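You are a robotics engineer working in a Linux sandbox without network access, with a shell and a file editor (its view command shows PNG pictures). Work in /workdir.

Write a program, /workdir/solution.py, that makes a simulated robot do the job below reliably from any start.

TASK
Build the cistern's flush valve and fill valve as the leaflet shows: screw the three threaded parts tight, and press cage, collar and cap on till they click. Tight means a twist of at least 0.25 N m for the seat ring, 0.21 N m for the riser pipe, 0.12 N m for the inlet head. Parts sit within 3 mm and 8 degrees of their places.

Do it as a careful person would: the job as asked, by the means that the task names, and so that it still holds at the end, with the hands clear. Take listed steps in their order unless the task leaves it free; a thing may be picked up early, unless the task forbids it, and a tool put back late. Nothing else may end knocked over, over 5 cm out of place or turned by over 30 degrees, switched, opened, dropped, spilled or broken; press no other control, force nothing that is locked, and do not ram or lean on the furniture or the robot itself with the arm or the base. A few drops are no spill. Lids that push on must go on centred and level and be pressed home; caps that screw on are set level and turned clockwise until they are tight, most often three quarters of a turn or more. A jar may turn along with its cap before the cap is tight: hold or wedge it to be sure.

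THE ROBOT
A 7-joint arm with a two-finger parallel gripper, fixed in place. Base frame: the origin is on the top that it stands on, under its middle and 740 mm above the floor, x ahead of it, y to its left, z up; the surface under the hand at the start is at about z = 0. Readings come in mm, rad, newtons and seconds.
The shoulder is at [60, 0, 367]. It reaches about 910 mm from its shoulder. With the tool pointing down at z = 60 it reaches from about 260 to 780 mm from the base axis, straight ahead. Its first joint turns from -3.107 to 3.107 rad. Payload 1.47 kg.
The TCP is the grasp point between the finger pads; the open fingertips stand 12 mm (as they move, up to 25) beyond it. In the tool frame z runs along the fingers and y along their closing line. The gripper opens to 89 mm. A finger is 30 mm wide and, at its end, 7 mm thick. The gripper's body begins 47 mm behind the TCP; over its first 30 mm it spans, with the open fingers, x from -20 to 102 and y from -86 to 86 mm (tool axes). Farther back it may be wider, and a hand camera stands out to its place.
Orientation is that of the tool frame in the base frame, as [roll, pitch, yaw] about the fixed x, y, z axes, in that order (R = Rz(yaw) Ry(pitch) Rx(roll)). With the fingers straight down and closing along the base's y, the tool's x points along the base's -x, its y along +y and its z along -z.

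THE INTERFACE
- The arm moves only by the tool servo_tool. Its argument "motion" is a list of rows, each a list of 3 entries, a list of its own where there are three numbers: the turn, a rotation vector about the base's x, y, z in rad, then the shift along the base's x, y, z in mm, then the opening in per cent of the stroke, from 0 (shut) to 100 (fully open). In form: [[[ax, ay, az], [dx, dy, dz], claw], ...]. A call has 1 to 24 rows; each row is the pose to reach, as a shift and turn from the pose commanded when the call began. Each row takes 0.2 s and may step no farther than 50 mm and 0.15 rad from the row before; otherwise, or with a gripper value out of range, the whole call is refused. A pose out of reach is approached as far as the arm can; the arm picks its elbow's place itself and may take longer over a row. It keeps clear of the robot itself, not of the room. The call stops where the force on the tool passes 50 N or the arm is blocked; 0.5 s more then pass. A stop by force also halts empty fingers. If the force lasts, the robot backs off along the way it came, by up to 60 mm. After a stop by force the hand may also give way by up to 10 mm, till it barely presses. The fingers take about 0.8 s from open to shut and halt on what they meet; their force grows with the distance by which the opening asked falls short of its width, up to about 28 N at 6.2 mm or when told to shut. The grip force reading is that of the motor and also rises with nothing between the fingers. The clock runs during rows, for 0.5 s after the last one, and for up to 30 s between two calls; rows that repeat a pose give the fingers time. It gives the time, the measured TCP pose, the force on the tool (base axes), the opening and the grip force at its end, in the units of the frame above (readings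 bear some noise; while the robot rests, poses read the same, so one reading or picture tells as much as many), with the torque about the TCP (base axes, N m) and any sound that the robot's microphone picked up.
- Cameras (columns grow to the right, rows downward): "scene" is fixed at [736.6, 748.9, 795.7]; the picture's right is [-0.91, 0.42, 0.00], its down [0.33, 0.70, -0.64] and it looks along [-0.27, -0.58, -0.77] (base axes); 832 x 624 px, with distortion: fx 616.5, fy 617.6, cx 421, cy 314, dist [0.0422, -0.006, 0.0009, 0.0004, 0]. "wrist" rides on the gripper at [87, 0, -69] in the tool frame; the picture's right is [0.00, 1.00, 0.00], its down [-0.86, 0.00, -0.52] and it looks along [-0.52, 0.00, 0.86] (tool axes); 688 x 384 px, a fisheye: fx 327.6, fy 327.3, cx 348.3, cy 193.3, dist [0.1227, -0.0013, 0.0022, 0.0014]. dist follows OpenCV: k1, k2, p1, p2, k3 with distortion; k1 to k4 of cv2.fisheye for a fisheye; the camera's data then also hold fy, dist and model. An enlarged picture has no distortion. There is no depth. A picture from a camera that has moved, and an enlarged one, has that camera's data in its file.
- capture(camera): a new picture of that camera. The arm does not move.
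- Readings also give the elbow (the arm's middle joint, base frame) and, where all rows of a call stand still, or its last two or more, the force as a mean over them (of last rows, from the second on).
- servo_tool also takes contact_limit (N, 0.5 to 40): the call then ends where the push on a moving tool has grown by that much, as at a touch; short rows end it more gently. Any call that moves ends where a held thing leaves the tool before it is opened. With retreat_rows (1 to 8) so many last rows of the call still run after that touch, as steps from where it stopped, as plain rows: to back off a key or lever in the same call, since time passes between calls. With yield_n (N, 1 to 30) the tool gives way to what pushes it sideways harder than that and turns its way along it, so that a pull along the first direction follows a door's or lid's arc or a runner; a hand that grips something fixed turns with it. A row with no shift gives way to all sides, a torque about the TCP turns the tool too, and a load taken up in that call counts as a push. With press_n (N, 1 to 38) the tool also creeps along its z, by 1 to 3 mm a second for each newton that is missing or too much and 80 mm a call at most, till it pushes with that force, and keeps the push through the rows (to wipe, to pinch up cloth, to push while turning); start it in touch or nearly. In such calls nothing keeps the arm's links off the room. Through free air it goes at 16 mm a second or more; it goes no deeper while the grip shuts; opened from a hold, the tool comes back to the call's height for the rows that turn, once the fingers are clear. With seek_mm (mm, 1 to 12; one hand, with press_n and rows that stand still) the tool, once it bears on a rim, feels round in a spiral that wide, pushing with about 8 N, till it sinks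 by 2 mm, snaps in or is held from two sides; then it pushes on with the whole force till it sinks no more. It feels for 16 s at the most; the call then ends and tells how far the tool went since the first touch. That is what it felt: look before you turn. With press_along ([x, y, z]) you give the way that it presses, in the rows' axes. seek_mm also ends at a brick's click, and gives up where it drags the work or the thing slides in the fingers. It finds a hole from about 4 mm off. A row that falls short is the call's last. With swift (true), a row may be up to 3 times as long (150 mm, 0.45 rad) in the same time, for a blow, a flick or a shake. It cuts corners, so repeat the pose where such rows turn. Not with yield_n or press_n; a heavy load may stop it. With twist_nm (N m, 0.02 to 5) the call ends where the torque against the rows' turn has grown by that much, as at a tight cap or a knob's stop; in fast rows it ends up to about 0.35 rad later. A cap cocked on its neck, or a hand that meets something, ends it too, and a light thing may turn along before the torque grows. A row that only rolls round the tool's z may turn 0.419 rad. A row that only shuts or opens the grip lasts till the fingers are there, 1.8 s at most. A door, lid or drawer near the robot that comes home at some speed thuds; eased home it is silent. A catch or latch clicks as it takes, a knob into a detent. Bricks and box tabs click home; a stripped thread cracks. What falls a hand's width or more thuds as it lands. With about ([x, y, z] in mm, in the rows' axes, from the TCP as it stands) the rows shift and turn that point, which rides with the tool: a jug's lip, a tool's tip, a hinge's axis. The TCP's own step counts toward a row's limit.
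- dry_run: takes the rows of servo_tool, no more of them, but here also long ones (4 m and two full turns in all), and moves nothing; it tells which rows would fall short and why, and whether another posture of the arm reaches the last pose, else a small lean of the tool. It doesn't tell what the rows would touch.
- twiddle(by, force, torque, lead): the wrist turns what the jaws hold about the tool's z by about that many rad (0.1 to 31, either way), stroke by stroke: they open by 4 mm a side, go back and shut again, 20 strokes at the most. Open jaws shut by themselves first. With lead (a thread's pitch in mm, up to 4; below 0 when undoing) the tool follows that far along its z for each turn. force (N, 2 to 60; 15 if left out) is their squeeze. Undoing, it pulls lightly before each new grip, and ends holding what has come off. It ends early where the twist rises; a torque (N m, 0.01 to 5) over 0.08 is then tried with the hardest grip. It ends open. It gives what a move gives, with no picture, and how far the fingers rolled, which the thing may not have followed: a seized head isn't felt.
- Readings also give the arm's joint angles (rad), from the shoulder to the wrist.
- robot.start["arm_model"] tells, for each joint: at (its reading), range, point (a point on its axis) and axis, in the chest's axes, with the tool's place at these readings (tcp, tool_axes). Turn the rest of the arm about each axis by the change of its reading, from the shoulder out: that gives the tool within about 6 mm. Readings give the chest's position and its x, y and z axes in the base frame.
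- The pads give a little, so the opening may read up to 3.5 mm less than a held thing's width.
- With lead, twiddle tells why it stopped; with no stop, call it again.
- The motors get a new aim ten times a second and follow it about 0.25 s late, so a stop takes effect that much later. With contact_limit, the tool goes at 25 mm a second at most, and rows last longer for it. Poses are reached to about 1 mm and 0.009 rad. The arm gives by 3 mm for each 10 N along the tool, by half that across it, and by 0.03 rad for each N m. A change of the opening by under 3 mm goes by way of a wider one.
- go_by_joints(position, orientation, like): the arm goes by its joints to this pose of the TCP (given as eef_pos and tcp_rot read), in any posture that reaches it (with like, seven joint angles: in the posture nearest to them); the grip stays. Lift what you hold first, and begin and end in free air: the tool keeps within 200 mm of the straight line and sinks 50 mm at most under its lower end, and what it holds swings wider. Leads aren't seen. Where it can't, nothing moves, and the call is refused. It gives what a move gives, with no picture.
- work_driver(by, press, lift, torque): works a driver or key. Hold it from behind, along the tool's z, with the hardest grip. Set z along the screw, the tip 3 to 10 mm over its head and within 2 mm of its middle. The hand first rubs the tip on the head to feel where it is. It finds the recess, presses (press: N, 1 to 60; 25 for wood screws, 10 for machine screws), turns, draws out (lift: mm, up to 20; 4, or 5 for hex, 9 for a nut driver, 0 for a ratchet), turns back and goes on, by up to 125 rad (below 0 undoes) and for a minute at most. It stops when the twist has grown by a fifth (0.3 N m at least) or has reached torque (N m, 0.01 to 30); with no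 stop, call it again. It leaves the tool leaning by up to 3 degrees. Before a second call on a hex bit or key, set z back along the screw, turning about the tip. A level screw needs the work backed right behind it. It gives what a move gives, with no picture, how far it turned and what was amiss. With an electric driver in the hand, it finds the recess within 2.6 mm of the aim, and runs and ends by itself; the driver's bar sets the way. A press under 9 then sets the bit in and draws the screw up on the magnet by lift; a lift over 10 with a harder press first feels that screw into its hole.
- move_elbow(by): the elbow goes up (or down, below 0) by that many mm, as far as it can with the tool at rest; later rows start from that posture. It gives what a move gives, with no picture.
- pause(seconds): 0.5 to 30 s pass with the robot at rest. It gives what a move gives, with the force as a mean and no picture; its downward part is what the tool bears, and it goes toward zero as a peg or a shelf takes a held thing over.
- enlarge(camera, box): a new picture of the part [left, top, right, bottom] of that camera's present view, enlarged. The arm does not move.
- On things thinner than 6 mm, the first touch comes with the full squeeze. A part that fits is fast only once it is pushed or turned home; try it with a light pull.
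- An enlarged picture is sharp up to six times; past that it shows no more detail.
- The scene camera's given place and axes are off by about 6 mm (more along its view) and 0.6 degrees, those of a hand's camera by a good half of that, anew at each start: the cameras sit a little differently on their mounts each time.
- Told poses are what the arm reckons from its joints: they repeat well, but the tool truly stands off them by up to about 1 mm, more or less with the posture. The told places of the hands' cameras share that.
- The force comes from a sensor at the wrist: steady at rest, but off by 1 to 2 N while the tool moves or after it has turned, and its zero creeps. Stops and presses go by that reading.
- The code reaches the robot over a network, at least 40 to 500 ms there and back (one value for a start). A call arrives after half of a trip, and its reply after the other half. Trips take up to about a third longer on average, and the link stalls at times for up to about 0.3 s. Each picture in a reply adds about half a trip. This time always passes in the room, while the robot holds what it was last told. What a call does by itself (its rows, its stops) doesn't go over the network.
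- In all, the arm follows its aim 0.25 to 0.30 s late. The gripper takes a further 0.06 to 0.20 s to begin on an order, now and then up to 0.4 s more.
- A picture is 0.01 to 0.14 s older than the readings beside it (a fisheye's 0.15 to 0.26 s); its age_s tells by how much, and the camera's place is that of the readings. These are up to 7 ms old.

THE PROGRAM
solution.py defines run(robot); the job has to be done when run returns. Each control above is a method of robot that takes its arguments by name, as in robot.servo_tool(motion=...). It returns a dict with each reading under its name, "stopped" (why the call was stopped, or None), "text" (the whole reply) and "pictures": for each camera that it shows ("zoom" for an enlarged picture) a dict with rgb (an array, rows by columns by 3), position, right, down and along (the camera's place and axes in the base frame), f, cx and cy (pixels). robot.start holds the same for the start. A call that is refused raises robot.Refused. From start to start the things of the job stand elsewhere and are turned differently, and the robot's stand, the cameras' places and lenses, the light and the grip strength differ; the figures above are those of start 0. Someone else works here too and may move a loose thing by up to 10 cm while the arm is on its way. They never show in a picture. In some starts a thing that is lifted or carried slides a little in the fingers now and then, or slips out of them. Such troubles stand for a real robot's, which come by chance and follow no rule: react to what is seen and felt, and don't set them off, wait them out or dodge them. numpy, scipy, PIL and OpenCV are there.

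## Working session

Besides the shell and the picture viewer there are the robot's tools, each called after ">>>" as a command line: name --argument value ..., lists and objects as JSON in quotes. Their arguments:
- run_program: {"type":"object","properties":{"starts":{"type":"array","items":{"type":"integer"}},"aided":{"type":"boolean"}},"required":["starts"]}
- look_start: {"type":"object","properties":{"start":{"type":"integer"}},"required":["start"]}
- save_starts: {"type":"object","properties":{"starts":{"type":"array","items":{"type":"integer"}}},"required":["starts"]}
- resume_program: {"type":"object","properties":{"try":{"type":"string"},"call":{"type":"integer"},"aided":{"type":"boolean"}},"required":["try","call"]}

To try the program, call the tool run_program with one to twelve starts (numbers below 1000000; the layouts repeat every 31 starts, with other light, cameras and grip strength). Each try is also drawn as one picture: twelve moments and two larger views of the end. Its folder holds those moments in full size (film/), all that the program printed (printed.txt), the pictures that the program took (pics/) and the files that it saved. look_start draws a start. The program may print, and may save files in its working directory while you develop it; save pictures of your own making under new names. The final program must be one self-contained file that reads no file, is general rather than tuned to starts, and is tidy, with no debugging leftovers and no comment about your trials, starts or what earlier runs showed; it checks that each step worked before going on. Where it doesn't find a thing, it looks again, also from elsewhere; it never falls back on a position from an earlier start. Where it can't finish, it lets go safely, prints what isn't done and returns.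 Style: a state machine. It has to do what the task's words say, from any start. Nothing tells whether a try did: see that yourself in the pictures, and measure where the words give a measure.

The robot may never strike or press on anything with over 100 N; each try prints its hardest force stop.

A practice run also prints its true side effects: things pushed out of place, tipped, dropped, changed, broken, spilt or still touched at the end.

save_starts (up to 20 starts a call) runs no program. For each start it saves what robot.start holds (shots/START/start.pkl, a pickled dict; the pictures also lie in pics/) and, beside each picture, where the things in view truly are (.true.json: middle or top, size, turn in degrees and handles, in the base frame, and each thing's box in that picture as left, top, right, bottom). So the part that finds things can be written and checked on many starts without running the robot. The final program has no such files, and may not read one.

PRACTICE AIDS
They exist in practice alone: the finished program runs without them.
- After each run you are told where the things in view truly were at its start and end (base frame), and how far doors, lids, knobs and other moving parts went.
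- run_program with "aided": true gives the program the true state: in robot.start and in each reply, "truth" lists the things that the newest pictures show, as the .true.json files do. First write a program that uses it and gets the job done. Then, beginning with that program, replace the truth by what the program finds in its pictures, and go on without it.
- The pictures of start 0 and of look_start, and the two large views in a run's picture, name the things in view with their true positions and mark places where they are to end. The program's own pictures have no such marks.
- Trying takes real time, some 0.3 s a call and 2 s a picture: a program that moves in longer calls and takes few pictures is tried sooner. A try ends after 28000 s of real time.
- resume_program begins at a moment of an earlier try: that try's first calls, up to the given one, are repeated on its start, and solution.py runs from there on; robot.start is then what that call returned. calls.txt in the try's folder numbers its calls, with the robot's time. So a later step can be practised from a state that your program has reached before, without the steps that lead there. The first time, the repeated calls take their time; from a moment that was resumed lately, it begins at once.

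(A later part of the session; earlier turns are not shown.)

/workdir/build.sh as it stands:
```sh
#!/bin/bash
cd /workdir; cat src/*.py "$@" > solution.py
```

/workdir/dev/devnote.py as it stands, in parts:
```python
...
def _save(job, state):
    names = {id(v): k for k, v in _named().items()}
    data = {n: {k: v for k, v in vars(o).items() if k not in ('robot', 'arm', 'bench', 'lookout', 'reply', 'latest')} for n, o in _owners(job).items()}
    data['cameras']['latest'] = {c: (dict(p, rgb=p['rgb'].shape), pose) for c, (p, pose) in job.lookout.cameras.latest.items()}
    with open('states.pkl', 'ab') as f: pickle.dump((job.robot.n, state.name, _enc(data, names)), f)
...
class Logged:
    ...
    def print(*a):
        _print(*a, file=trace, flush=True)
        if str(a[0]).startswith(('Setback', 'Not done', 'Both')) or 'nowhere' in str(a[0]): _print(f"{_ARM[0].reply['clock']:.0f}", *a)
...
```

>>> run_program --starts '[1,3,4,5,6,8,10,11,12,14,16,19]'

```text
start 1: the program crashed; ended at 0 s after 0 calls; force stops 0; side effects: none; picture: runs/024_start1/film.png
truly, at the start (base frame, mm): outlet gasket middle [523.0, 250.0, 4.0], turned 91.0 degrees; flush seal middle [485.0, 342.0, 4.0], turned -127.0 degrees; overflow tube middle [218.0, 110.0, 75.0], turned -104.0 degrees; flush float middle [584.0, 127.0, 13.0], turned -153.0 degrees; inlet washer middle [331.0, 129.0, 4.0], turned 57.0 degrees; fill float middle [483.0, -56.0, 22.0], turned 64.0 degrees; inlet filter middle [297.0, 82.0, 15.0], turned -111.0 degrees; diaphragm middle [292.0, -275.0, 8.0], turned 142.0 degrees; seat ring middle [293.0, 205.0, 14.0], turned -48.0 degrees; guide cage middle [771.0, 259.0, 47.0], turned 163.0 degrees; overflow collar middle [657.0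, 234.0, 14.0], turned 86.0 degrees; riser pipe middle [279.0, -156.0, 81.0], turned -125.0 degrees; inlet head middle [145.0, -260.0, 19.0], turned -103.0 degrees; head cap middle [219.0, -100.0, 11.0], turned 152.0 degrees
truly, at the end (base frame, mm): outlet gasket middle [523.0, 250.0, 4.0], turned 91.0 degrees; flush seal middle [485.0, 342.0, 4.0], turned -127.0 degrees; overflow tube middle [218.0, 110.0, 75.0], turned -104.0 degrees; flush float middle [584.0, 127.0, 13.0], turned -153.0 degrees; inlet washer middle [331.0, 129.0, 4.0], turned 57.0 degrees; fill float middle [483.0, -56.0, 22.0], turned 64.0 degrees; inlet filter middle [297.0, 82.0, 15.0], turned -111.0 degrees; diaphragm middle [292.0, -275.0, 8.0], turned 142.0 degrees; seat ring middle [293.0, 205.0, 14.0], turned -48.0 degrees; guide cage middle [771.0, 259.0, 47.0], turned 163.0 degrees; overflow collar middle [657.0, 234.0, 14.0], turned 86.0 degrees; riser pipe middle [279.0, -156.0, 81.0], turned -125.0 degrees; inlet head middle [145.0, -260.0, 19.0], turned -103.0 degrees; head cap middle [219.0, -100.0, 11.0], turned 152.0 degrees
Traceback (most recent call last):
  File "solution.py", line 2114, in run
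    job.run(state)
    ~~~~~~~^^^^^^^
  File "solution.py", line 1577, in run
    note("=====", state.name, self.steps and self.step.part.name, self.target and self.target.name, job=self, state=state)
    ~~~~^^^^^^^^^^^^^^^^^^^^^^^^^^^^^^^^^^^^^^^^^^^^^^^^^^^^^^^^^^^^^^^^^^^^^^^^^^^^^^^^^^^^^^^^^^^^^^^^^^^^^^^^^^^^^^^^^^
  File "solution.py", line 2069, in note
    _save(job, state); tag = f'call {job.robot.n} real {time.time() - _T0:.0f} cpu {time.process_time():.0f}'
    ~~~~~^^^^^^^^^^^^
  File "solution.py", line 2065, in _save
    with open('states.pkl', 'ab') as f: pickle.dump((job.robot.n, state.name, _enc(data, names)), f)
                                        ~~~~~~~~~~~^^^^^^^^^^^^^^^^^^^^^^^^^^^^^^^^^^^^^^^^^^^^^^^^^
AttributeError: Can't get local object 'hook.<locals>.<lambda>'

start 3: the program crashed; ended at 0 s after 0 calls; force stops 0; side effects: none; picture: runs/024_start3/film.png
truly, at the start (base frame, mm): outlet gasket middle [303.0, 244.0, 4.0], turned 60.0 degrees; flush seal middle [488.0, 296.0, 4.0], turned 72.0 degrees; overflow tube middle [496.0, 64.0, 75.0], turned 147.0 degrees; flush float middle [612.0, 194.0, 13.0], turned -125.0 degrees; inlet washer middle [328.0, -231.0, 4.0], turned 98.0 degrees; fill float middle [339.0, -82.0, 22.0], turned 172.0 degrees; inlet filter middle [298.0, -204.0, 15.0], turned -123.0 degrees; diaphragm middle [236.0, -217.0, 8.0], turned 34.0 degrees; seat ring middle [691.0, 337.0, 14.0], turned 48.0 degrees; guide cage middle [330.0, 423.0, 47.0], turned 34.0 degrees; overflow collar middle [521.0, 153.0, 14.0], turned -22.0 degrees; riser pipe middle [211.0, -147.0, 81.0], turned -135.0 degrees; inlet head middle [196.0, 216.0, 19.0], turned -101.0 degrees; head cap middle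 [223.0, 147.0, 11.0], turned -25.0 degrees
truly, at the end (base frame, mm): outlet gasket middle [303.0, 244.0, 4.0], turned 60.0 degrees; flush seal middle [488.0, 296.0, 4.0], turned 72.0 degrees; overflow tube middle [496.0, 64.0, 75.0], turned 147.0 degrees; flush float middle [612.0, 194.0, 13.0], turned -125.0 degrees; inlet washer middle [328.0, -231.0, 4.0], turned 98.0 degrees; fill float middle [339.0, -82.0, 22.0], turned 172.0 degrees; inlet filter middle [298.0, -204.0, 15.0], turned -123.0 degrees; diaphragm middle [236.0, -217.0, 8.0], turned 34.0 degrees; seat ring middle [691.0, 337.0, 14.0], turned 48.0 degrees; guide cage middle [330.0, 423.0, 47.0], turned 34.0 degrees; overflow collar middle [521.0, 153.0, 14.0], turned -22.0 degrees; riser pipe middle [211.0, -147.0, 81.0], turned -135.0 degrees; inlet head middle [196.0, 216.0, 19.0], turned -101.0 degrees; head cap middle [223.0, 147.0, 11.0], turned -25.0 degrees
Traceback (most recent call last):
  File "solution.py", line 2114, in run
    job.run(state)
    ~~~~~~~^^^^^^^
  File "solution.py", line 1577, in run
    note("=====", state.name, self.steps and self.step.part.name, self.target and self.target.name, job=self, state=state)
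    ~~~~^^^^^^^^^^^^^^^^^^^^^^^^^^^^^^^^^^^^^^^^^^^^^^^^^^^^^^^^^^^^^^^^^^^^^^^^^^^^^^^^^^^^^^^^^^^^^^^^^^^^^^^^^^^^^^^^^^
  File "solution.py", line 2069, in note
    _save(job, state); tag = f'call {job.robot.n} real {time.time() - _T0:.0f} cpu {time.process_time():.0f}'
    ~~~~~^^^^^^^^^^^^
  File "solution.py", line 2065, in _save
    with open('states.pkl', 'ab') as f: pickle.dump((job.robot.n, state.name, _enc(data, names)), f)
                                        ~~~~~~~~~~~^^^^^^^^^^^^^^^^^^^^^^^^^^^^^^^^^^^^^^^^^^^^^^^^^
AttributeError: Can't get local object 'hook.<locals>.<lambda>'

start 4: the program crashed; ended at 0 s after 0 calls; force stops 0; side effects: none; picture: runs/024_start4/film.png
truly, at the start (base frame, mm): outlet gasket middle [548.0, 37.0, 4.0], turned 2.0 degrees; flush seal middle [570.0, 366.0, 4.0], turned 79.0 degrees; overflow tube middle [332.0, -211.0, 75.0], turned -158.0 degrees; flush float middle [265.0, 200.0, 13.0], turned -132.0 degrees; inlet washer middle [432.0, -54.0, 4.0], turned -81.0 degrees; fill float middle [219.0, -50.0, 22.0], turned -32.0 degrees; inlet filter middle [223.0, 34.0, 15.0], turned -180.0 degrees; diaphragm middle [102.0, -166.0, 8.0], turned -96.0 degrees; seat ring middle [484.0, 424.0, 14.0], turned 30.0 degrees; guide cage middle [758.0, 391.0, 47.0], turned 13.0 degrees; overflow collar middle [684.0, 450.0, 14.0], turned 22.0 degrees; riser pipe middle [262.0, -145.0, 81.0], turned -129.0 degrees; inlet head middle [348.0, -312.0, 19.0], turned 112.0 degrees; head cap middle [97.0, -308.0, 11.0], turned -15.0 degrees; leaflet middle [601.0, -166.0, 133.0], turned -137.0 degrees; peg block middle [262.0, -145.0, 20.0], turned -129.0 degrees
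truly, at the end (base frame, mm): outlet gasket middle [548.0, 37.0, 4.0], turned 2.0 degrees; flush seal middle [570.0, 366.0, 4.0], turned 79.0 degrees; overflow tube middle [332.0, -211.0, 75.0], turned -158.0 degrees; flush float middle [265.0, 200.0, 13.0], turned -132.0 degrees; inlet washer middle [432.0, -54.0, 4.0], turned -81.0 degrees; fill float middle [219.0, -50.0, 22.0], turned -32.0 degrees; inlet filter middle [223.0, 34.0, 15.0], turned -180.0 degrees; diaphragm middle [102.0, -166.0, 8.0], turned -96.0 degrees; seat ring middle [484.0, 424.0, 14.0], turned 30.0 degrees; guide cage middle [758.0, 391.0, 47.0], turned 13.0 degrees; overflow collar middle [684.0, 450.0, 14.0], turned 22.0 degrees; riser pipe middle [262.0, -145.0, 81.0], turned -129.0 degrees; inlet head middle [348.0, -312.0, 19.0], turned 112.0 degrees; head cap middle [97.0, -308.0, 11.0], turned -15.0 degrees; leaflet middle [601.0, -166.0, 133.0], turned -137.0 degrees; peg block middle [262.0, -145.0, 20.0], turned -129.0 degrees
Traceback (most recent call last):
  File "solution.py", line 2114, in run
    job.run(state)
    ~~~~~~~^^^^^^^
  File "solution.py", line 1577, in run
    note("=====", state.name, self.steps and self.step.part.name, self.target and self.target.name, job=self, state=state)
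    ~~~~^^^^^^^^^^^^^^^^^^^^^^^^^^^^^^^^^^^^^^^^^^^^^^^^^^^^^^^^^^^^^^^^^^^^^^^^^^^^^^^^^^^^^^^^^^^^^^^^^^^^^^^^^^^^^^^^^^
  File "solution.py", line 2069, in note
    _save(job, state); tag = f'call {job.robot.n} real {time.time() - _T0:.0f} cpu {time.process_time():.0f}'
    ~~~~~^^^^^^^^^^^^
  File "solution.py", line 2065, in _save
    with open('states.pkl', 'ab') as f: pickle.dump((job.robot.n, state.name, _enc(data, names)), f)
                                        ~~~~~~~~~~~^^^^^^^^^^^^^^^^^^^^^^^^^^^^^^^^^^^^^^^^^^^^^^^^^
AttributeError: Can't get local object 'hook.<locals>.<lambda>'

start 5: the program crashed; ended at 0 s after 0 calls; force stops 0; side effects: none; picture: runs/024_start5/film.png
truly, at the start (base frame, mm): outlet gasket middle [696.0, 267.0, 4.0], turned -169.0 degrees; flush seal middle [558.0, 227.0, 4.0], turned 23.0 degrees; overflow tube middle [305.0, 20.0, 75.0], turned -102.0 degrees; flush float middle [713.0, 98.0, 13.0], turned 70.0 degrees; inlet washer middle [384.0, 227.0, 4.0], turned 87.0 degrees; fill float middle [235.0, -227.0, 22.0], turned -43.0 degrees; inlet filter middle [190.0, -264.0, 15.0], turned 131.0 degrees; diaphragm middle [358.0, 88.0, 8.0], turned -40.0 degrees; seat ring middle [482.0, 272.0, 14.0], turned 152.0 degrees; guide cage middle [619.0, 132.0, 47.0], turned -28.0 degrees; overflow collar middle [796.0, 251.0, 14.0], turned -16.0 degrees; riser pipe middle [368.0, -168.0, 81.0], turned -134.0 degrees; inlet head middle [252.0, -149.0, 19.0], turned 168.0 degrees; head cap middle [208.0, -45.0, 11.0], turned -42.0 degrees
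truly, at the end (base frame, mm): outlet gasket middle [696.0, 267.0, 4.0], turned -169.0 degrees; flush seal middle [558.0, 227.0, 4.0], turned 23.0 degrees; overflow tube middle [305.0, 20.0, 75.0], turned -102.0 degrees; flush float middle [713.0, 98.0, 13.0], turned 70.0 degrees; inlet washer middle [384.0, 227.0, 4.0], turned 87.0 degrees; fill float middle [235.0, -227.0, 22.0], turned -43.0 degrees; inlet filter middle [190.0, -264.0, 15.0], turned 131.0 degrees; diaphragm middle [358.0, 88.0, 8.0], turned -40.0 degrees; seat ring middle [482.0, 272.0, 14.0], turned 152.0 degrees; guide cage middle [619.0, 132.0, 47.0], turned -28.0 degrees; overflow collar middle [796.0, 251.0, 14.0], turned -16.0 degrees; riser pipe middle [368.0, -168.0, 81.0], turned -134.0 degrees; inlet head middle [252.0, -149.0, 19.0], turned 168.0 degrees; head cap middle [208.0, -45.0, 11.0], turned -42.0 degrees
Traceback (most recent call last):
  File "solution.py", line 2114, in run
    job.run(state)
    ~~~~~~~^^^^^^^
  File "solution.py", line 1577, in run
    note("=====", state.name, self.steps and self.step.part.name, self.target and self.target.name, job=self, state=state)
    ~~~~^^^^^^^^^^^^^^^^^^^^^^^^^^^^^^^^^^^^^^^^^^^^^^^^^^^^^^^^^^^^^^^^^^^^^^^^^^^^^^^^^^^^^^^^^^^^^^^^^^^^^^^^^^^^^^^^^^
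  File "solution.py", line 2069, in note
    _save(job, state); tag = f'call {job.robot.n} real {time.time() - _T0:.0f} cpu {time.process_time():.0f}'
    ~~~~~^^^^^^^^^^^^
  File "solution.py", line 2065, in _save
    with open('states.pkl', 'ab') as f: pickle.dump((job.robot.n, state.name, _enc(data, names)), f)
                                        ~~~~~~~~~~~^^^^^^^^^^^^^^^^^^^^^^^^^^^^^^^^^^^^^^^^^^^^^^^^^
AttributeError: Can't get local object 'hook.<locals>.<lambda>'

start 6: the program crashed; ended at 0 s after 0 calls; force stops 0; side effects: none; picture: runs/024_start6/film.png
truly, at the start (base frame, mm): outlet gasket middle [457.0, 214.0, 4.0], turned -33.0 degrees; flush seal middle [238.0, 319.0, 4.0], turned 141.0 degrees; overflow tube middle [182.0, -201.0, 75.0], turned -171.0 degrees; flush float middle [349.0, 319.0, 13.0], turned -49.0 degrees; inlet washer middle [106.0, -234.0, 4.0], turned 61.0 degrees; fill float middle [253.0, -325.0, 22.0], turned 86.0 degrees; inlet filter middle [227.0, -261.0, 15.0], turned -68.0 degrees; diaphragm middle [420.0, -528.0, 8.0], turned -1.0 degrees; seat ring middle [504.0, 321.0, 14.0], turned 157.0 degrees; guide cage middle [268.0, 118.0, 47.0], turned -94.0 degrees; overflow collar middle [180.0, 77.0, 14.0], turned 180.0 degrees; riser pipe middle [328.0, -343.0, 81.0], turned -95.0 degrees; inlet head middle [498.0, -457.0, 19.0], turned 106.0 degrees; head cap middle [416.0, -177.0, 11.0], turned 6.0 degrees; leaflet middle [581.0, -88.0, 133.0], turned -98.0 degrees
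truly, at the end (base frame, mm): outlet gasket middle [457.0, 214.0, 4.0], turned -33.0 degrees; flush seal middle [238.0, 319.0, 4.0], turned 141.0 degrees; overflow tube middle [182.0, -201.0, 75.0], turned -171.0 degrees; flush float middle [349.0, 319.0, 13.0], turned -49.0 degrees; inlet washer middle [106.0, -234.0, 4.0], turned 61.0 degrees; fill float middle [253.0, -325.0, 22.0], turned 86.0 degrees; inlet filter middle [227.0, -261.0, 15.0], turned -68.0 degrees; diaphragm middle [420.0, -528.0, 8.0], turned -1.0 degrees; seat ring middle [504.0, 321.0, 14.0], turned 157.0 degrees; guide cage middle [268.0, 118.0, 47.0], turned -94.0 degrees; overflow collar middle [180.0, 77.0, 14.0], turned 180.0 degrees; riser pipe middle [328.0, -343.0, 81.0], turned -95.0 degrees; inlet head middle [498.0, -457.0, 19.0], turned 106.0 degrees; head cap middle [416.0, -177.0, 11.0], turned 6.0 degrees; leaflet middle [581.0, -88.0, 133.0], turned -98.0 degrees
Traceback (most recent call last):
  File "solution.py", line 2114, in run
    job.run(state)
    ~~~~~~~^^^^^^^
  File "solution.py", line 1577, in run
    note("=====", state.name, self.steps and self.step.part.name, self.target and self.target.name, job=self, state=state)
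    ~~~~^^^^^^^^^^^^^^^^^^^^^^^^^^^^^^^^^^^^^^^^^^^^^^^^^^^^^^^^^^^^^^^^^^^^^^^^^^^^^^^^^^^^^^^^^^^^^^^^^^^^^^^^^^^^^^^^^^
  File "solution.py", line 2069, in note
    _save(job, state); tag = f'call {job.robot.n} real {time.time() - _T0:.0f} cpu {time.process_time():.0f}'
    ~~~~~^^^^^^^^^^^^
  File "solution.py", line 2065, in _save
    with open('states.pkl', 'ab') as f: pickle.dump((job.robot.n, state.name, _enc(data, names)), f)
                                        ~~~~~~~~~~~^^^^^^^^^^^^^^^^^^^^^^^^^^^^^^^^^^^^^^^^^^^^^^^^^
AttributeError: Can't get local object 'hook.<locals>.<lambda>'

start 8: the program crashed; ended at 0 s after 0 calls; force stops 0; side effects: none; picture: runs/024_start8/film.png
truly, at the start (base frame, mm): outlet gasket middle [566.0, 511.0, 4.0], turned 13.0 degrees; flush seal middle [687.0, 174.0, 4.0], turned -26.0 degrees; overflow tube middle [503.0, 37.0, 75.0], turned -104.0 degrees; flush float middle [675.0, 461.0, 13.0], turned 78.0 degrees; inlet washer middle [476.0, 287.0, 4.0], turned 13.0 degrees; fill float middle [308.0, 184.0, 22.0], turned -31.0 degrees; inlet filter middle [356.0, 101.0, 15.0], turned -172.0 degrees; diaphragm middle [274.0, -160.0, 8.0], turned -89.0 degrees; seat ring middle [679.0, 308.0, 14.0], turned 60.0 degrees; guide cage middle [608.0, 379.0, 47.0], turned 127.0 degrees; overflow collar middle [625.0, 66.0, 14.0], turned 144.0 degrees; riser pipe middle [224.0, -27.0, 81.0], turned -104.0 degrees; inlet head middle [351.0, -96.0, 19.0], turned 128.0 degrees; head cap middle [389.0, -8.0, 11.0], turned 163.0 degrees; leaflet middle [654.0, -136.0, 133.0], turned -130.0 degrees; peg block middle [224.0, -27.0, 20.0], turned -104.0 degrees
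truly, at the end (base frame, mm): outlet gasket middle [566.0, 511.0, 4.0], turned 13.0 degrees; flush seal middle [687.0, 174.0, 4.0], turned -26.0 degrees; overflow tube middle [503.0, 37.0, 75.0], turned -104.0 degrees; flush float middle [675.0, 461.0, 13.0], turned 78.0 degrees; inlet washer middle [476.0, 287.0, 4.0], turned 13.0 degrees; fill float middle [308.0, 184.0, 22.0], turned -31.0 degrees; inlet filter middle [356.0, 101.0, 15.0], turned -172.0 degrees; diaphragm middle [274.0, -160.0, 8.0], turned -89.0 degrees; seat ring middle [679.0, 308.0, 14.0], turned 60.0 degrees; guide cage middle [608.0, 379.0, 47.0], turned 127.0 degrees; overflow collar middle [625.0, 66.0, 14.0], turned 144.0 degrees; riser pipe middle [224.0, -27.0, 81.0], turned -104.0 degrees; inlet head middle [351.0, -96.0, 19.0], turned 128.0 degrees; head cap middle [389.0, -8.0, 11.0], turned 163.0 degrees; leaflet middle [654.0, -136.0, 133.0], turned -130.0 degrees; peg block middle [224.0, -27.0, 20.0], turned -104.0 degrees
Traceback (most recent call last):
  File "solution.py", line 2114, in run
    job.run(state)
    ~~~~~~~^^^^^^^
  File "solution.py", line 1577, in run
    note("=====", state.name, self.steps and self.step.part.name, self.target and self.target.name, job=self, state=state)
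    ~~~~^^^^^^^^^^^^^^^^^^^^^^^^^^^^^^^^^^^^^^^^^^^^^^^^^^^^^^^^^^^^^^^^^^^^^^^^^^^^^^^^^^^^^^^^^^^^^^^^^^^^^^^^^^^^^^^^^^
  File "solution.py", line 2069, in note
    _save(job, state); tag = f'call {job.robot.n} real {time.time() - _T0:.0f} cpu {time.process_time():.0f}'
    ~~~~~^^^^^^^^^^^^
  File "solution.py", line 2065, in _save
    with open('states.pkl', 'ab') as f: pickle.dump((job.robot.n, state.name, _enc(data, names)), f)
                                        ~~~~~~~~~~~^^^^^^^^^^^^^^^^^^^^^^^^^^^^^^^^^^^^^^^^^^^^^^^^^
AttributeError: Can't get local object 'hook.<locals>.<lambda>'

start 10: the program crashed; ended at 0 s after 0 calls; force stops 0; side effects: none; picture: runs/024_start10/film.png
truly, at the start (base frame, mm): outlet gasket middle [790.0, 297.0, 4.0], turned -60.0 degrees; flush seal middle [642.0, 210.0, 4.0], turned 120.0 degrees; overflow tube middle [147.0, -177.0, 75.0], turned -9.0 degrees; flush float middle [522.0, 370.0, 13.0], turned 146.0 degrees; inlet washer middle [566.0, 14.0, 4.0], turned -53.0 degrees; fill float middle [316.0, 173.0, 22.0], turned 46.0 degrees; inlet filter middle [474.0, -173.0, 15.0], turned 67.0 degrees; diaphragm middle [309.0, -364.0, 8.0], turned -159.0 degrees; seat ring middle [720.0, 96.0, 14.0], turned 129.0 degrees; guide cage middle [444.0, 230.0, 47.0], turned 153.0 degrees; overflow collar middle [760.0, 425.0, 14.0], turned 171.0 degrees; riser pipe middle [258.0, -148.0, 81.0], turned -149.0 degrees; inlet head middle [334.0, 75.0, 19.0], turned -56.0 degrees; head cap middle [372.0, -67.0, 11.0], turned -15.0 degrees; peg block middle [258.0, -148.0, 20.0], turned -149.0 degrees; leaflet middle [749.0, -126.0, 133.0], turned -138.0 degrees
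truly, at the end (base frame, mm): outlet gasket middle [790.0, 297.0, 4.0], turned -60.0 degrees; flush seal middle [642.0, 210.0, 4.0], turned 120.0 degrees; overflow tube middle [147.0, -177.0, 75.0], turned -9.0 degrees; flush float middle [522.0, 370.0, 13.0], turned 146.0 degrees; inlet washer middle [566.0, 14.0, 4.0], turned -53.0 degrees; fill float middle [316.0, 173.0, 22.0], turned 46.0 degrees; inlet filter middle [474.0, -173.0, 15.0], turned 67.0 degrees; diaphragm middle [309.0, -364.0, 8.0], turned -159.0 degrees; seat ring middle [720.0, 96.0, 14.0], turned 129.0 degrees; guide cage middle [444.0, 230.0, 47.0], turned 153.0 degrees; overflow collar middle [760.0, 425.0, 14.0], turned 171.0 degrees; riser pipe middle [258.0, -148.0, 81.0], turned -149.0 degrees; inlet head middle [334.0, 75.0, 19.0], turned -56.0 degrees; head cap middle [372.0, -67.0, 11.0], turned -15.0 degrees; peg block middle [258.0, -148.0, 20.0], turned -149.0 degrees; leaflet middle [749.0, -126.0, 133.0], turned -138.0 degrees
Traceback (most recent call last):
  File "solution.py", line 2114, in run
    job.run(state)
    ~~~~~~~^^^^^^^
  File "solution.py", line 1577, in run
    note("=====", state.name, self.steps and self.step.part.name, self.target and self.target.name, job=self, state=state)
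    ~~~~^^^^^^^^^^^^^^^^^^^^^^^^^^^^^^^^^^^^^^^^^^^^^^^^^^^^^^^^^^^^^^^^^^^^^^^^^^^^^^^^^^^^^^^^^^^^^^^^^^^^^^^^^^^^^^^^^^
  File "solution.py", line 2069, in note
    _save(job, state); tag = f'call {job.robot.n} real {time.time() - _T0:.0f} cpu {time.process_time():.0f}'
    ~~~~~^^^^^^^^^^^^
  File "solution.py", line 2065, in _save
    with open('states.pkl', 'ab') as f: pickle.dump((job.robot.n, state.name, _enc(data, names)), f)
                                        ~~~~~~~~~~~^^^^^^^^^^^^^^^^^^^^^^^^^^^^^^^^^^^^^^^^^^^^^^^^^
AttributeError: Can't get local object 'hook.<locals>.<lambda>'

start 11: the program crashed; ended at 0 s after 0 calls; force stops 0; side effects: none; picture: runs/024_start11/film.png
truly, at the start (base frame, mm): outlet gasket middle [616.0, 80.0, 4.0], turned -38.0 degrees; flush seal middle [544.0, 347.0, 4.0], turned -40.0 degrees; overflow tube middle [378.0, -100.0, 75.0], turned -122.0 degrees; flush float middle [771.0, 276.0, 13.0], turned 15.0 degrees; inlet washer middle [453.0, 296.0, 4.0], turned -116.0 degrees; fill float middle [388.0, -265.0, 22.0], turned -168.0 degrees; inlet filter middle [539.0, 7.0, 15.0], turned 2.0 degrees; diaphragm middle [392.0, -166.0, 8.0], turned 41.0 degrees; seat ring middle [676.0, 271.0, 14.0], turned 137.0 degrees; guide cage middle [326.0, 199.0, 47.0], turned -130.0 degrees; overflow collar middle [394.0, 384.0, 14.0], turned 34.0 degrees; riser pipe middle [285.0, -155.0, 81.0], turned -134.0 degrees; inlet head middle [250.0, 97.0, 19.0], turned 167.0 degrees; head cap middle [292.0, 31.0, 11.0], turned -177.0 degrees; peg block middle [285.0, -155.0, 20.0], turned -134.0 degrees; leaflet middle [714.0, -66.0, 133.0], turned -126.0 degrees
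truly, at the end (base frame, mm): outlet gasket middle [616.0, 80.0, 4.0], turned -38.0 degrees; flush seal middle [544.0, 347.0, 4.0], turned -40.0 degrees; overflow tube middle [378.0, -100.0, 75.0], turned -122.0 degrees; flush float middle [771.0, 276.0, 13.0], turned 15.0 degrees; inlet washer middle [453.0, 296.0, 4.0], turned -116.0 degrees; fill float middle [388.0, -265.0, 22.0], turned -168.0 degrees; inlet filter middle [539.0, 7.0, 15.0], turned 2.0 degrees; diaphragm middle [392.0, -166.0, 8.0], turned 41.0 degrees; seat ring middle [676.0, 271.0, 14.0], turned 137.0 degrees; guide cage middle [326.0, 199.0, 47.0], turned -130.0 degrees; overflow collar middle [394.0, 384.0, 14.0], turned 34.0 degrees; riser pipe middle [285.0, -155.0, 81.0], turned -134.0 degrees; inlet head middle [250.0, 97.0, 19.0], turned 167.0 degrees; head cap middle [292.0, 31.0, 11.0], turned -177.0 degrees; peg block middle [285.0, -155.0, 20.0], turned -134.0 degrees; leaflet middle [714.0, -66.0, 133.0], turned -126.0 degrees
Traceback (most recent call last):
  File "solution.py", line 2114, in run
    job.run(state)
    ~~~~~~~^^^^^^^
  File "solution.py", line 1577, in run
    note("=====", state.name, self.steps and self.step.part.name, self.target and self.target.name, job=self, state=state)
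    ~~~~^^^^^^^^^^^^^^^^^^^^^^^^^^^^^^^^^^^^^^^^^^^^^^^^^^^^^^^^^^^^^^^^^^^^^^^^^^^^^^^^^^^^^^^^^^^^^^^^^^^^^^^^^^^^^^^^^^
  File "solution.py", line 2069, in note
    _save(job, state); tag = f'call {job.robot.n} real {time.time() - _T0:.0f} cpu {time.process_time():.0f}'
    ~~~~~^^^^^^^^^^^^
  File "solution.py", line 2065, in _save
    with open('states.pkl', 'ab') as f: pickle.dump((job.robot.n, state.name, _enc(data, names)), f)
                                        ~~~~~~~~~~~^^^^^^^^^^^^^^^^^^^^^^^^^^^^^^^^^^^^^^^^^^^^^^^^^
AttributeError: Can't get local object 'hook.<locals>.<lambda>'

start 12: the program crashed; ended at 0 s after 0 calls; force stops 0; side effects: none; picture: runs/024_start12/film.png
truly, at the start (base frame, mm): outlet gasket middle [420.0, 222.0, 4.0], turned 170.0 degrees; flush seal middle [694.0, 399.0, 4.0], turned -120.0 degrees; overflow tube middle [269.0, -158.0, 75.0], turned 32.0 degrees; flush float middle [680.0, 233.0, 13.0], turned -79.0 degrees; inlet washer middle [310.0, 10.0, 4.0], turned 180.0 degrees; fill float middle [212.0, -294.0, 22.0], turned 116.0 degrees; inlet filter middle [212.0, -177.0, 15.0], turned -141.0 degrees; diaphragm middle [512.0, -85.0, 8.0], turned 173.0 degrees; seat ring middle [618.0, 325.0, 14.0], turned -32.0 degrees; guide cage middle [768.0, 185.0, 47.0], turned 177.0 degrees; overflow collar middle [672.0, 471.0, 14.0], turned -51.0 degrees; riser pipe middle [333.0, -190.0, 81.0], turned -129.0 degrees; inlet head middle [298.0, 113.0, 19.0], turned -158.0 degrees; head cap middle [450.0, -213.0, 11.0], turned 97.0 degrees; peg block middle [333.0, -190.0, 20.0], turned -129.0 degrees; leaflet middle [730.0, -81.0, 133.0], turned -135.0 degrees
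truly, at the end (base frame, mm): outlet gasket middle [420.0, 222.0, 4.0], turned 170.0 degrees; flush seal middle [694.0, 399.0, 4.0], turned -120.0 degrees; overflow tube middle [269.0, -158.0, 75.0], turned 32.0 degrees; flush float middle [680.0, 233.0, 13.0], turned -79.0 degrees; inlet washer middle [310.0, 10.0, 4.0], turned 180.0 degrees; fill float middle [212.0, -294.0, 22.0], turned 116.0 degrees; inlet filter middle [212.0, -177.0, 15.0], turned -141.0 degrees; diaphragm middle [512.0, -85.0, 8.0], turned 173.0 degrees; seat ring middle [618.0, 325.0, 14.0], turned -32.0 degrees; guide cage middle [768.0, 185.0, 47.0], turned 177.0 degrees; overflow collar middle [672.0, 471.0, 14.0], turned -51.0 degrees; riser pipe middle [333.0, -190.0, 81.0], turned -129.0 degrees; inlet head middle [298.0, 113.0, 19.0], turned -158.0 degrees; head cap middle [450.0, -213.0, 11.0], turned 97.0 degrees; peg block middle [333.0, -190.0, 20.0], turned -129.0 degrees; leaflet middle [730.0, -81.0, 133.0], turned -135.0 degrees
Traceback (most recent call last):
  File "solution.py", line 2114, in run
    job.run(state)
    ~~~~~~~^^^^^^^
  File "solution.py", line 1577, in run
    note("=====", state.name, self.steps and self.step.part.name, self.target and self.target.name, job=self, state=state)
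    ~~~~^^^^^^^^^^^^^^^^^^^^^^^^^^^^^^^^^^^^^^^^^^^^^^^^^^^^^^^^^^^^^^^^^^^^^^^^^^^^^^^^^^^^^^^^^^^^^^^^^^^^^^^^^^^^^^^^^^
  File "solution.py", line 2069, in note
    _save(job, state); tag = f'call {job.robot.n} real {time.time() - _T0:.0f} cpu {time.process_time():.0f}'
    ~~~~~^^^^^^^^^^^^
  File "solution.py", line 2065, in _save
    with open('states.pkl', 'ab') as f: pickle.dump((job.robot.n, state.name, _enc(data, names)), f)
                                        ~~~~~~~~~~~^^^^^^^^^^^^^^^^^^^^^^^^^^^^^^^^^^^^^^^^^^^^^^^^^
AttributeError: Can't get local object 'hook.<locals>.<lambda>'

start 14: the program crashed; ended at 0 s after 0 calls; force stops 0; side effects: none; picture: runs/024_start14/film.png
truly, at the start (base frame, mm): outlet gasket middle [355.0, 157.0, 4.0], turned -164.0 degrees; flush seal middle [545.0, 20.0, 4.0], turned -148.0 degrees; overflow tube middle [399.0, -236.0, 75.0], turned -160.0 degrees; flush float middle [497.0, 283.0, 13.0], turned -122.0 degrees; inlet washer middle [295.0, 47.0, 4.0], turned -59.0 degrees; fill float middle [230.0, 118.0, 22.0], turned -140.0 degrees; inlet filter middle [262.0, -29.0, 15.0], turned -124.0 degrees; diaphragm middle [244.0, -135.0, 8.0], turned -47.0 degrees; seat ring middle [816.0, 146.0, 14.0], turned 93.0 degrees; guide cage middle [736.0, 304.0, 47.0], turned -151.0 degrees; overflow collar middle [386.0, 322.0, 14.0], turned 72.0 degrees; riser pipe middle [270.0, -254.0, 81.0], turned -131.0 degrees; inlet head middle [410.0, -333.0, 19.0], turned 172.0 degrees; head cap middle [96.0, -168.0, 11.0], turned 17.0 degrees; peg block middle [270.0, -254.0, 20.0], turned -131.0 degrees; leaflet middle [679.0, -122.0, 133.0], turned -149.0 degrees
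truly, at the end (base frame, mm): outlet gasket middle [355.0, 157.0, 4.0], turned -164.0 degrees; flush seal middle [545.0, 20.0, 4.0], turned -148.0 degrees; overflow tube middle [399.0, -236.0, 75.0], turned -160.0 degrees; flush float middle [497.0, 283.0, 13.0], turned -122.0 degrees; inlet washer middle [295.0, 47.0, 4.0], turned -59.0 degrees; fill float middle [230.0, 118.0, 22.0], turned -140.0 degrees; inlet filter middle [262.0, -29.0, 15.0], turned -124.0 degrees; diaphragm middle [244.0, -135.0, 8.0], turned -47.0 degrees; seat ring middle [816.0, 146.0, 14.0], turned 93.0 degrees; guide cage middle [736.0, 304.0, 47.0], turned -151.0 degrees; overflow collar middle [386.0, 322.0, 14.0], turned 72.0 degrees; riser pipe middle [270.0, -254.0, 81.0], turned -131.0 degrees; inlet head middle [410.0, -333.0, 19.0], turned 172.0 degrees; head cap middle [96.0, -168.0, 11.0], turned 17.0 degrees; peg block middle [270.0, -254.0, 20.0], turned -131.0 degrees; leaflet middle [679.0, -122.0, 133.0], turned -149.0 degrees
Traceback (most recent call last):
  File "solution.py", line 2114, in run
    job.run(state)
    ~~~~~~~^^^^^^^
  File "solution.py", line 1577, in run
    note("=====", state.name, self.steps and self.step.part.name, self.target and self.target.name, job=self, state=state)
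    ~~~~^^^^^^^^^^^^^^^^^^^^^^^^^^^^^^^^^^^^^^^^^^^^^^^^^^^^^^^^^^^^^^^^^^^^^^^^^^^^^^^^^^^^^^^^^^^^^^^^^^^^^^^^^^^^^^^^^^
  File "solution.py", line 2069, in note
    _save(job, state); tag = f'call {job.robot.n} real {time.time() - _T0:.0f} cpu {time.process_time():.0f}'
    ~~~~~^^^^^^^^^^^^
  File "solution.py", line 2065, in _save
    with open('states.pkl', 'ab') as f: pickle.dump((job.robot.n, state.name, _enc(data, names)), f)
                                        ~~~~~~~~~~~^^^^^^^^^^^^^^^^^^^^^^^^^^^^^^^^^^^^^^^^^^^^^^^^^
AttributeError: Can't get local object 'hook.<locals>.<lambda>'

start 16: the program crashed; ended at 0 s after 0 calls; force stops 0; side effects: none; picture: runs/024_start16/film.png
truly, at the start (base frame, mm): outlet gasket middle [641.0, 172.0, 4.0], turned 103.0 degrees; flush seal middle [460.0, 461.0, 4.0], turned 133.0 degrees; overflow tube middle [269.0, 10.0, 75.0], turned -178.0 degrees; flush float middle [416.0, 382.0, 13.0], turned -130.0 degrees; inlet washer middle [313.0, 47.0, 4.0], turned -43.0 degrees; fill float middle [302.0, 142.0, 22.0], turned 139.0 degrees; inlet filter middle [262.0, -239.0, 15.0], turned -173.0 degrees; diaphragm middle [457.0, -37.0, 8.0], turned 120.0 degrees; seat ring middle [514.0, 590.0, 14.0], turned -81.0 degrees; guide cage middle [560.0, 28.0, 47.0], turned -59.0 degrees; overflow collar middle [752.0, 361.0, 14.0], turned 42.0 degrees; riser pipe middle [333.0, -99.0, 81.0], turned -132.0 degrees; inlet head middle [267.0, 231.0, 19.0], turned -16.0 degrees; head cap middle [393.0, -152.0, 11.0], turned 61.0 degrees; peg block middle [333.0, -99.0, 20.0], turned -132.0 degrees; leaflet middle [732.0, -53.0, 133.0], turned -134.0 degrees
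truly, at the end (base frame, mm): outlet gasket middle [641.0, 172.0, 4.0], turned 103.0 degrees; flush seal middle [460.0, 461.0, 4.0], turned 133.0 degrees; overflow tube middle [269.0, 10.0, 75.0], turned -178.0 degrees; flush float middle [416.0, 382.0, 13.0], turned -130.0 degrees; inlet washer middle [313.0, 47.0, 4.0], turned -43.0 degrees; fill float middle [302.0, 142.0, 22.0], turned 139.0 degrees; inlet filter middle [262.0, -239.0, 15.0], turned -173.0 degrees; diaphragm middle [457.0, -37.0, 8.0], turned 120.0 degrees; seat ring middle [514.0, 590.0, 14.0], turned -81.0 degrees; guide cage middle [560.0, 28.0, 47.0], turned -59.0 degrees; overflow collar middle [752.0, 361.0, 14.0], turned 42.0 degrees; riser pipe middle [333.0, -99.0, 81.0], turned -132.0 degrees; inlet head middle [267.0, 231.0, 19.0], turned -16.0 degrees; head cap middle [393.0, -152.0, 11.0], turned 61.0 degrees; peg block middle [333.0, -99.0, 20.0], turned -132.0 degrees; leaflet middle [732.0, -53.0, 133.0], turned -134.0 degrees
Traceback (most recent call last):
  File "solution.py", line 2114, in run
    job.run(state)
    ~~~~~~~^^^^^^^
  File "solution.py", line 1577, in run
    note("=====", state.name, self.steps and self.step.part.name, self.target and self.target.name, job=self, state=state)
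    ~~~~^^^^^^^^^^^^^^^^^^^^^^^^^^^^^^^^^^^^^^^^^^^^^^^^^^^^^^^^^^^^^^^^^^^^^^^^^^^^^^^^^^^^^^^^^^^^^^^^^^^^^^^^^^^^^^^^^^
  File "solution.py", line 2069, in note
    _save(job, state); tag = f'call {job.robot.n} real {time.time() - _T0:.0f} cpu {time.process_time():.0f}'
    ~~~~~^^^^^^^^^^^^
  File "solution.py", line 2065, in _save
    with open('states.pkl', 'ab') as f: pickle.dump((job.robot.n, state.name, _enc(data, names)), f)
                                        ~~~~~~~~~~~^^^^^^^^^^^^^^^^^^^^^^^^^^^^^^^^^^^^^^^^^^^^^^^^^
AttributeError: Can't get local object 'hook.<locals>.<lambda>'

start 19: the program crashed; ended at 0 s after 0 calls; force stops 0; side effects: none; picture: runs/024_start19/film.png
truly, at the start (base frame, mm): outlet gasket middle [483.0, 364.0, 4.0], turned -62.0 degrees; flush seal middle [562.0, 463.0, 4.0], turned 128.0 degrees; overflow tube middle [509.0, -76.0, 75.0], turned 27.0 degrees; flush float middle [657.0, 169.0, 13.0], turned -51.0 degrees; inlet washer middle [312.0, 119.0, 4.0], turned 4.0 degrees; fill float middle [574.0, -15.0, 22.0], turned 164.0 degrees; inlet filter middle [298.0, -118.0, 15.0], turned -55.0 degrees; diaphragm middle [199.0, 56.0, 8.0], turned 146.0 degrees; seat ring middle [432.0, 254.0, 14.0], turned 106.0 degrees; guide cage middle [754.0, 313.0, 47.0], turned 54.0 degrees; overflow collar middle [644.0, 48.0, 14.0], turned 139.0 degrees; riser pipe middle [388.0, -197.0, 81.0], turned -133.0 degrees; inlet head middle [286.0, -56.0, 19.0], turned 0.0 degrees; head cap middle [159.0, -249.0, 11.0], turned -37.0 degrees; peg block middle [388.0, -197.0, 20.0], turned -133.0 degrees; leaflet middle [750.0, -74.0, 133.0], turned -138.0 degrees
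truly, at the end (base frame, mm): outlet gasket middle [483.0, 364.0, 4.0], turned -62.0 degrees; flush seal middle [562.0, 463.0, 4.0], turned 128.0 degrees; overflow tube middle [509.0, -76.0, 75.0], turned 27.0 degrees; flush float middle [657.0, 169.0, 13.0], turned -51.0 degrees; inlet washer middle [312.0, 119.0, 4.0], turned 4.0 degrees; fill float middle [574.0, -15.0, 22.0], turned 164.0 degrees; inlet filter middle [298.0, -118.0, 15.0], turned -55.0 degrees; diaphragm middle [199.0, 56.0, 8.0], turned 146.0 degrees; seat ring middle [432.0, 254.0, 14.0], turned 106.0 degrees; guide cage middle [754.0, 313.0, 47.0], turned 54.0 degrees; overflow collar middle [644.0, 48.0, 14.0], turned 139.0 degrees; riser pipe middle [388.0, -197.0, 81.0], turned -133.0 degrees; inlet head middle [286.0, -56.0, 19.0], turned 0.0 degrees; head cap middle [159.0, -249.0, 11.0], turned -37.0 degrees; peg block middle [388.0, -197.0, 20.0], turned -133.0 degrees; leaflet middle [750.0, -74.0, 133.0], turned -138.0 degrees
Traceback (most recent call last):
  File "solution.py", line 2114, in run
    job.run(state)
    ~~~~~~~^^^^^^^
  File "solution.py", line 1577, in run
    note("=====", state.name, self.steps and self.step.part.name, self.target and self.target.name, job=self, state=state)
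    ~~~~^^^^^^^^^^^^^^^^^^^^^^^^^^^^^^^^^^^^^^^^^^^^^^^^^^^^^^^^^^^^^^^^^^^^^^^^^^^^^^^^^^^^^^^^^^^^^^^^^^^^^^^^^^^^^^^^^^
  File "solution.py", line 2069, in note
    _save(job, state); tag = f'call {job.robot.n} real {time.time() - _T0:.0f} cpu {time.process_time():.0f}'
    ~~~~~^^^^^^^^^^^^
  File "solution.py", line 2065, in _save
    with open('states.pkl', 'ab') as f: pickle.dump((job.robot.n, state.name, _enc(data, names)), f)
                                        ~~~~~~~~~~~^^^^^^^^^^^^^^^^^^^^^^^^^^^^^^^^^^^^^^^^^^^^^^^^^
AttributeError: Can't get local object 'hook.<locals>.<lambda>'
```

```bash
cd /workdir && sed -i "s/if k not in ('robot', 'arm', 'bench', 'lookout', 'reply', 'latest')}/if k not in ('robot', 'arm', 'bench', 'lookout', 'reply', 'latest') and not callable(v)}/" dev/devnote.py && cat > dev/smoke.py <<'EOF'
# offline smoke test: runs solution.py up to its first call that is not a capture; also reports undefined names
import os,pickle,runpy,tempfile,ast,builtins,symtable
src=open('/workdir/solution.py').read()
top=symtable.symtable(src,'s','exec'); known={s.get_name() for s in top.get_symbols() if s.is_assigned() or s.is_imported() or s.is_namespace()}|set(dir(builtins)); used=set()
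def walk(t):
    for s in t.get_symbols():
        if s.is_referenced() and (s.is_global() or t is top):
            used.add(s.get_name())
            if s.get_name() not in known: print('UNDEFINED',s.get_name(),'in',t.get_name())
        if t.get_type()=='function' and s.is_local() and s.is_assigned() and not s.is_referenced() and not s.get_name().startswith('_') and not any(s.get_name() in c.get_identifiers() for c in t.get_children()): print('unused local',s.get_name(),'in',t.get_name())
    for c in t.get_children(): walk(c)
walk(top); print('unused globals:',sorted(known-used-set(dir(builtins))))
tree=ast.parse(src); attrs={n.attr for n in ast.walk(tree) if isinstance(n,ast.Attribute) and isinstance(n.ctx,ast.Load)}
print('unused methods:',[f.name for c in tree.body if isinstance(c,ast.ClassDef) for f in c.body if isinstance(f,ast.FunctionDef) and f.name not in attrs and f.name.upper() not in attrs and f.name[0]!='_'])
os.chdir(tempfile.mkdtemp())
class Stop(BaseException): pass
class R:
    start=pickle.load(open('/workdir/shots/0/start.pkl','rb')); Refused=KeyError
    def capture(s,camera): return s.start
    def __getattr__(s,n):
        def f(**a): raise Stop(n)
        return f
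try: runpy.run_path('/workdir/solution.py')['run'](R())
except Stop as e: print('smoke OK, reached',e)
EOF
./build.sh dev/devnote.py dev/hdrop.py && python3 dev/smoke.py; rm -rf runs/024_*
```

```text
UNDEFINED self in top
unused local sure in edge_maps
unused local doubled in edge_maps
unused local count in fallen_axes
unused local run in border
unused local goal in spin
unused local pose in fingers
unused local half in fingers
unused local half in hand_balls
unused local tip in hand_balls
unused local held in missing
unused local hull in free_spots
unused local middle in spot_base
unused local yaw in spot_base
unused local way in spot_base
unused local roll in stand_back
unused local floor in measure
unused local others in look_for
unused local pads in measure_held
unused local axes in measure_mounted
unused local azimuth in roll_gaps
unused globals: ['os', 'run']
unused methods: []
smoke OK, reached enlarge
```

```bash
cd /workdir && sed -i "/unused local/d; s/if s.get_name() not in known:/if s.get_name() not in known|{'self'}:/" dev/smoke.py && python3 dev/smoke.py
```

```text
unused globals: ['os', 'run']
unused methods: []
smoke OK, reached enlarge
```

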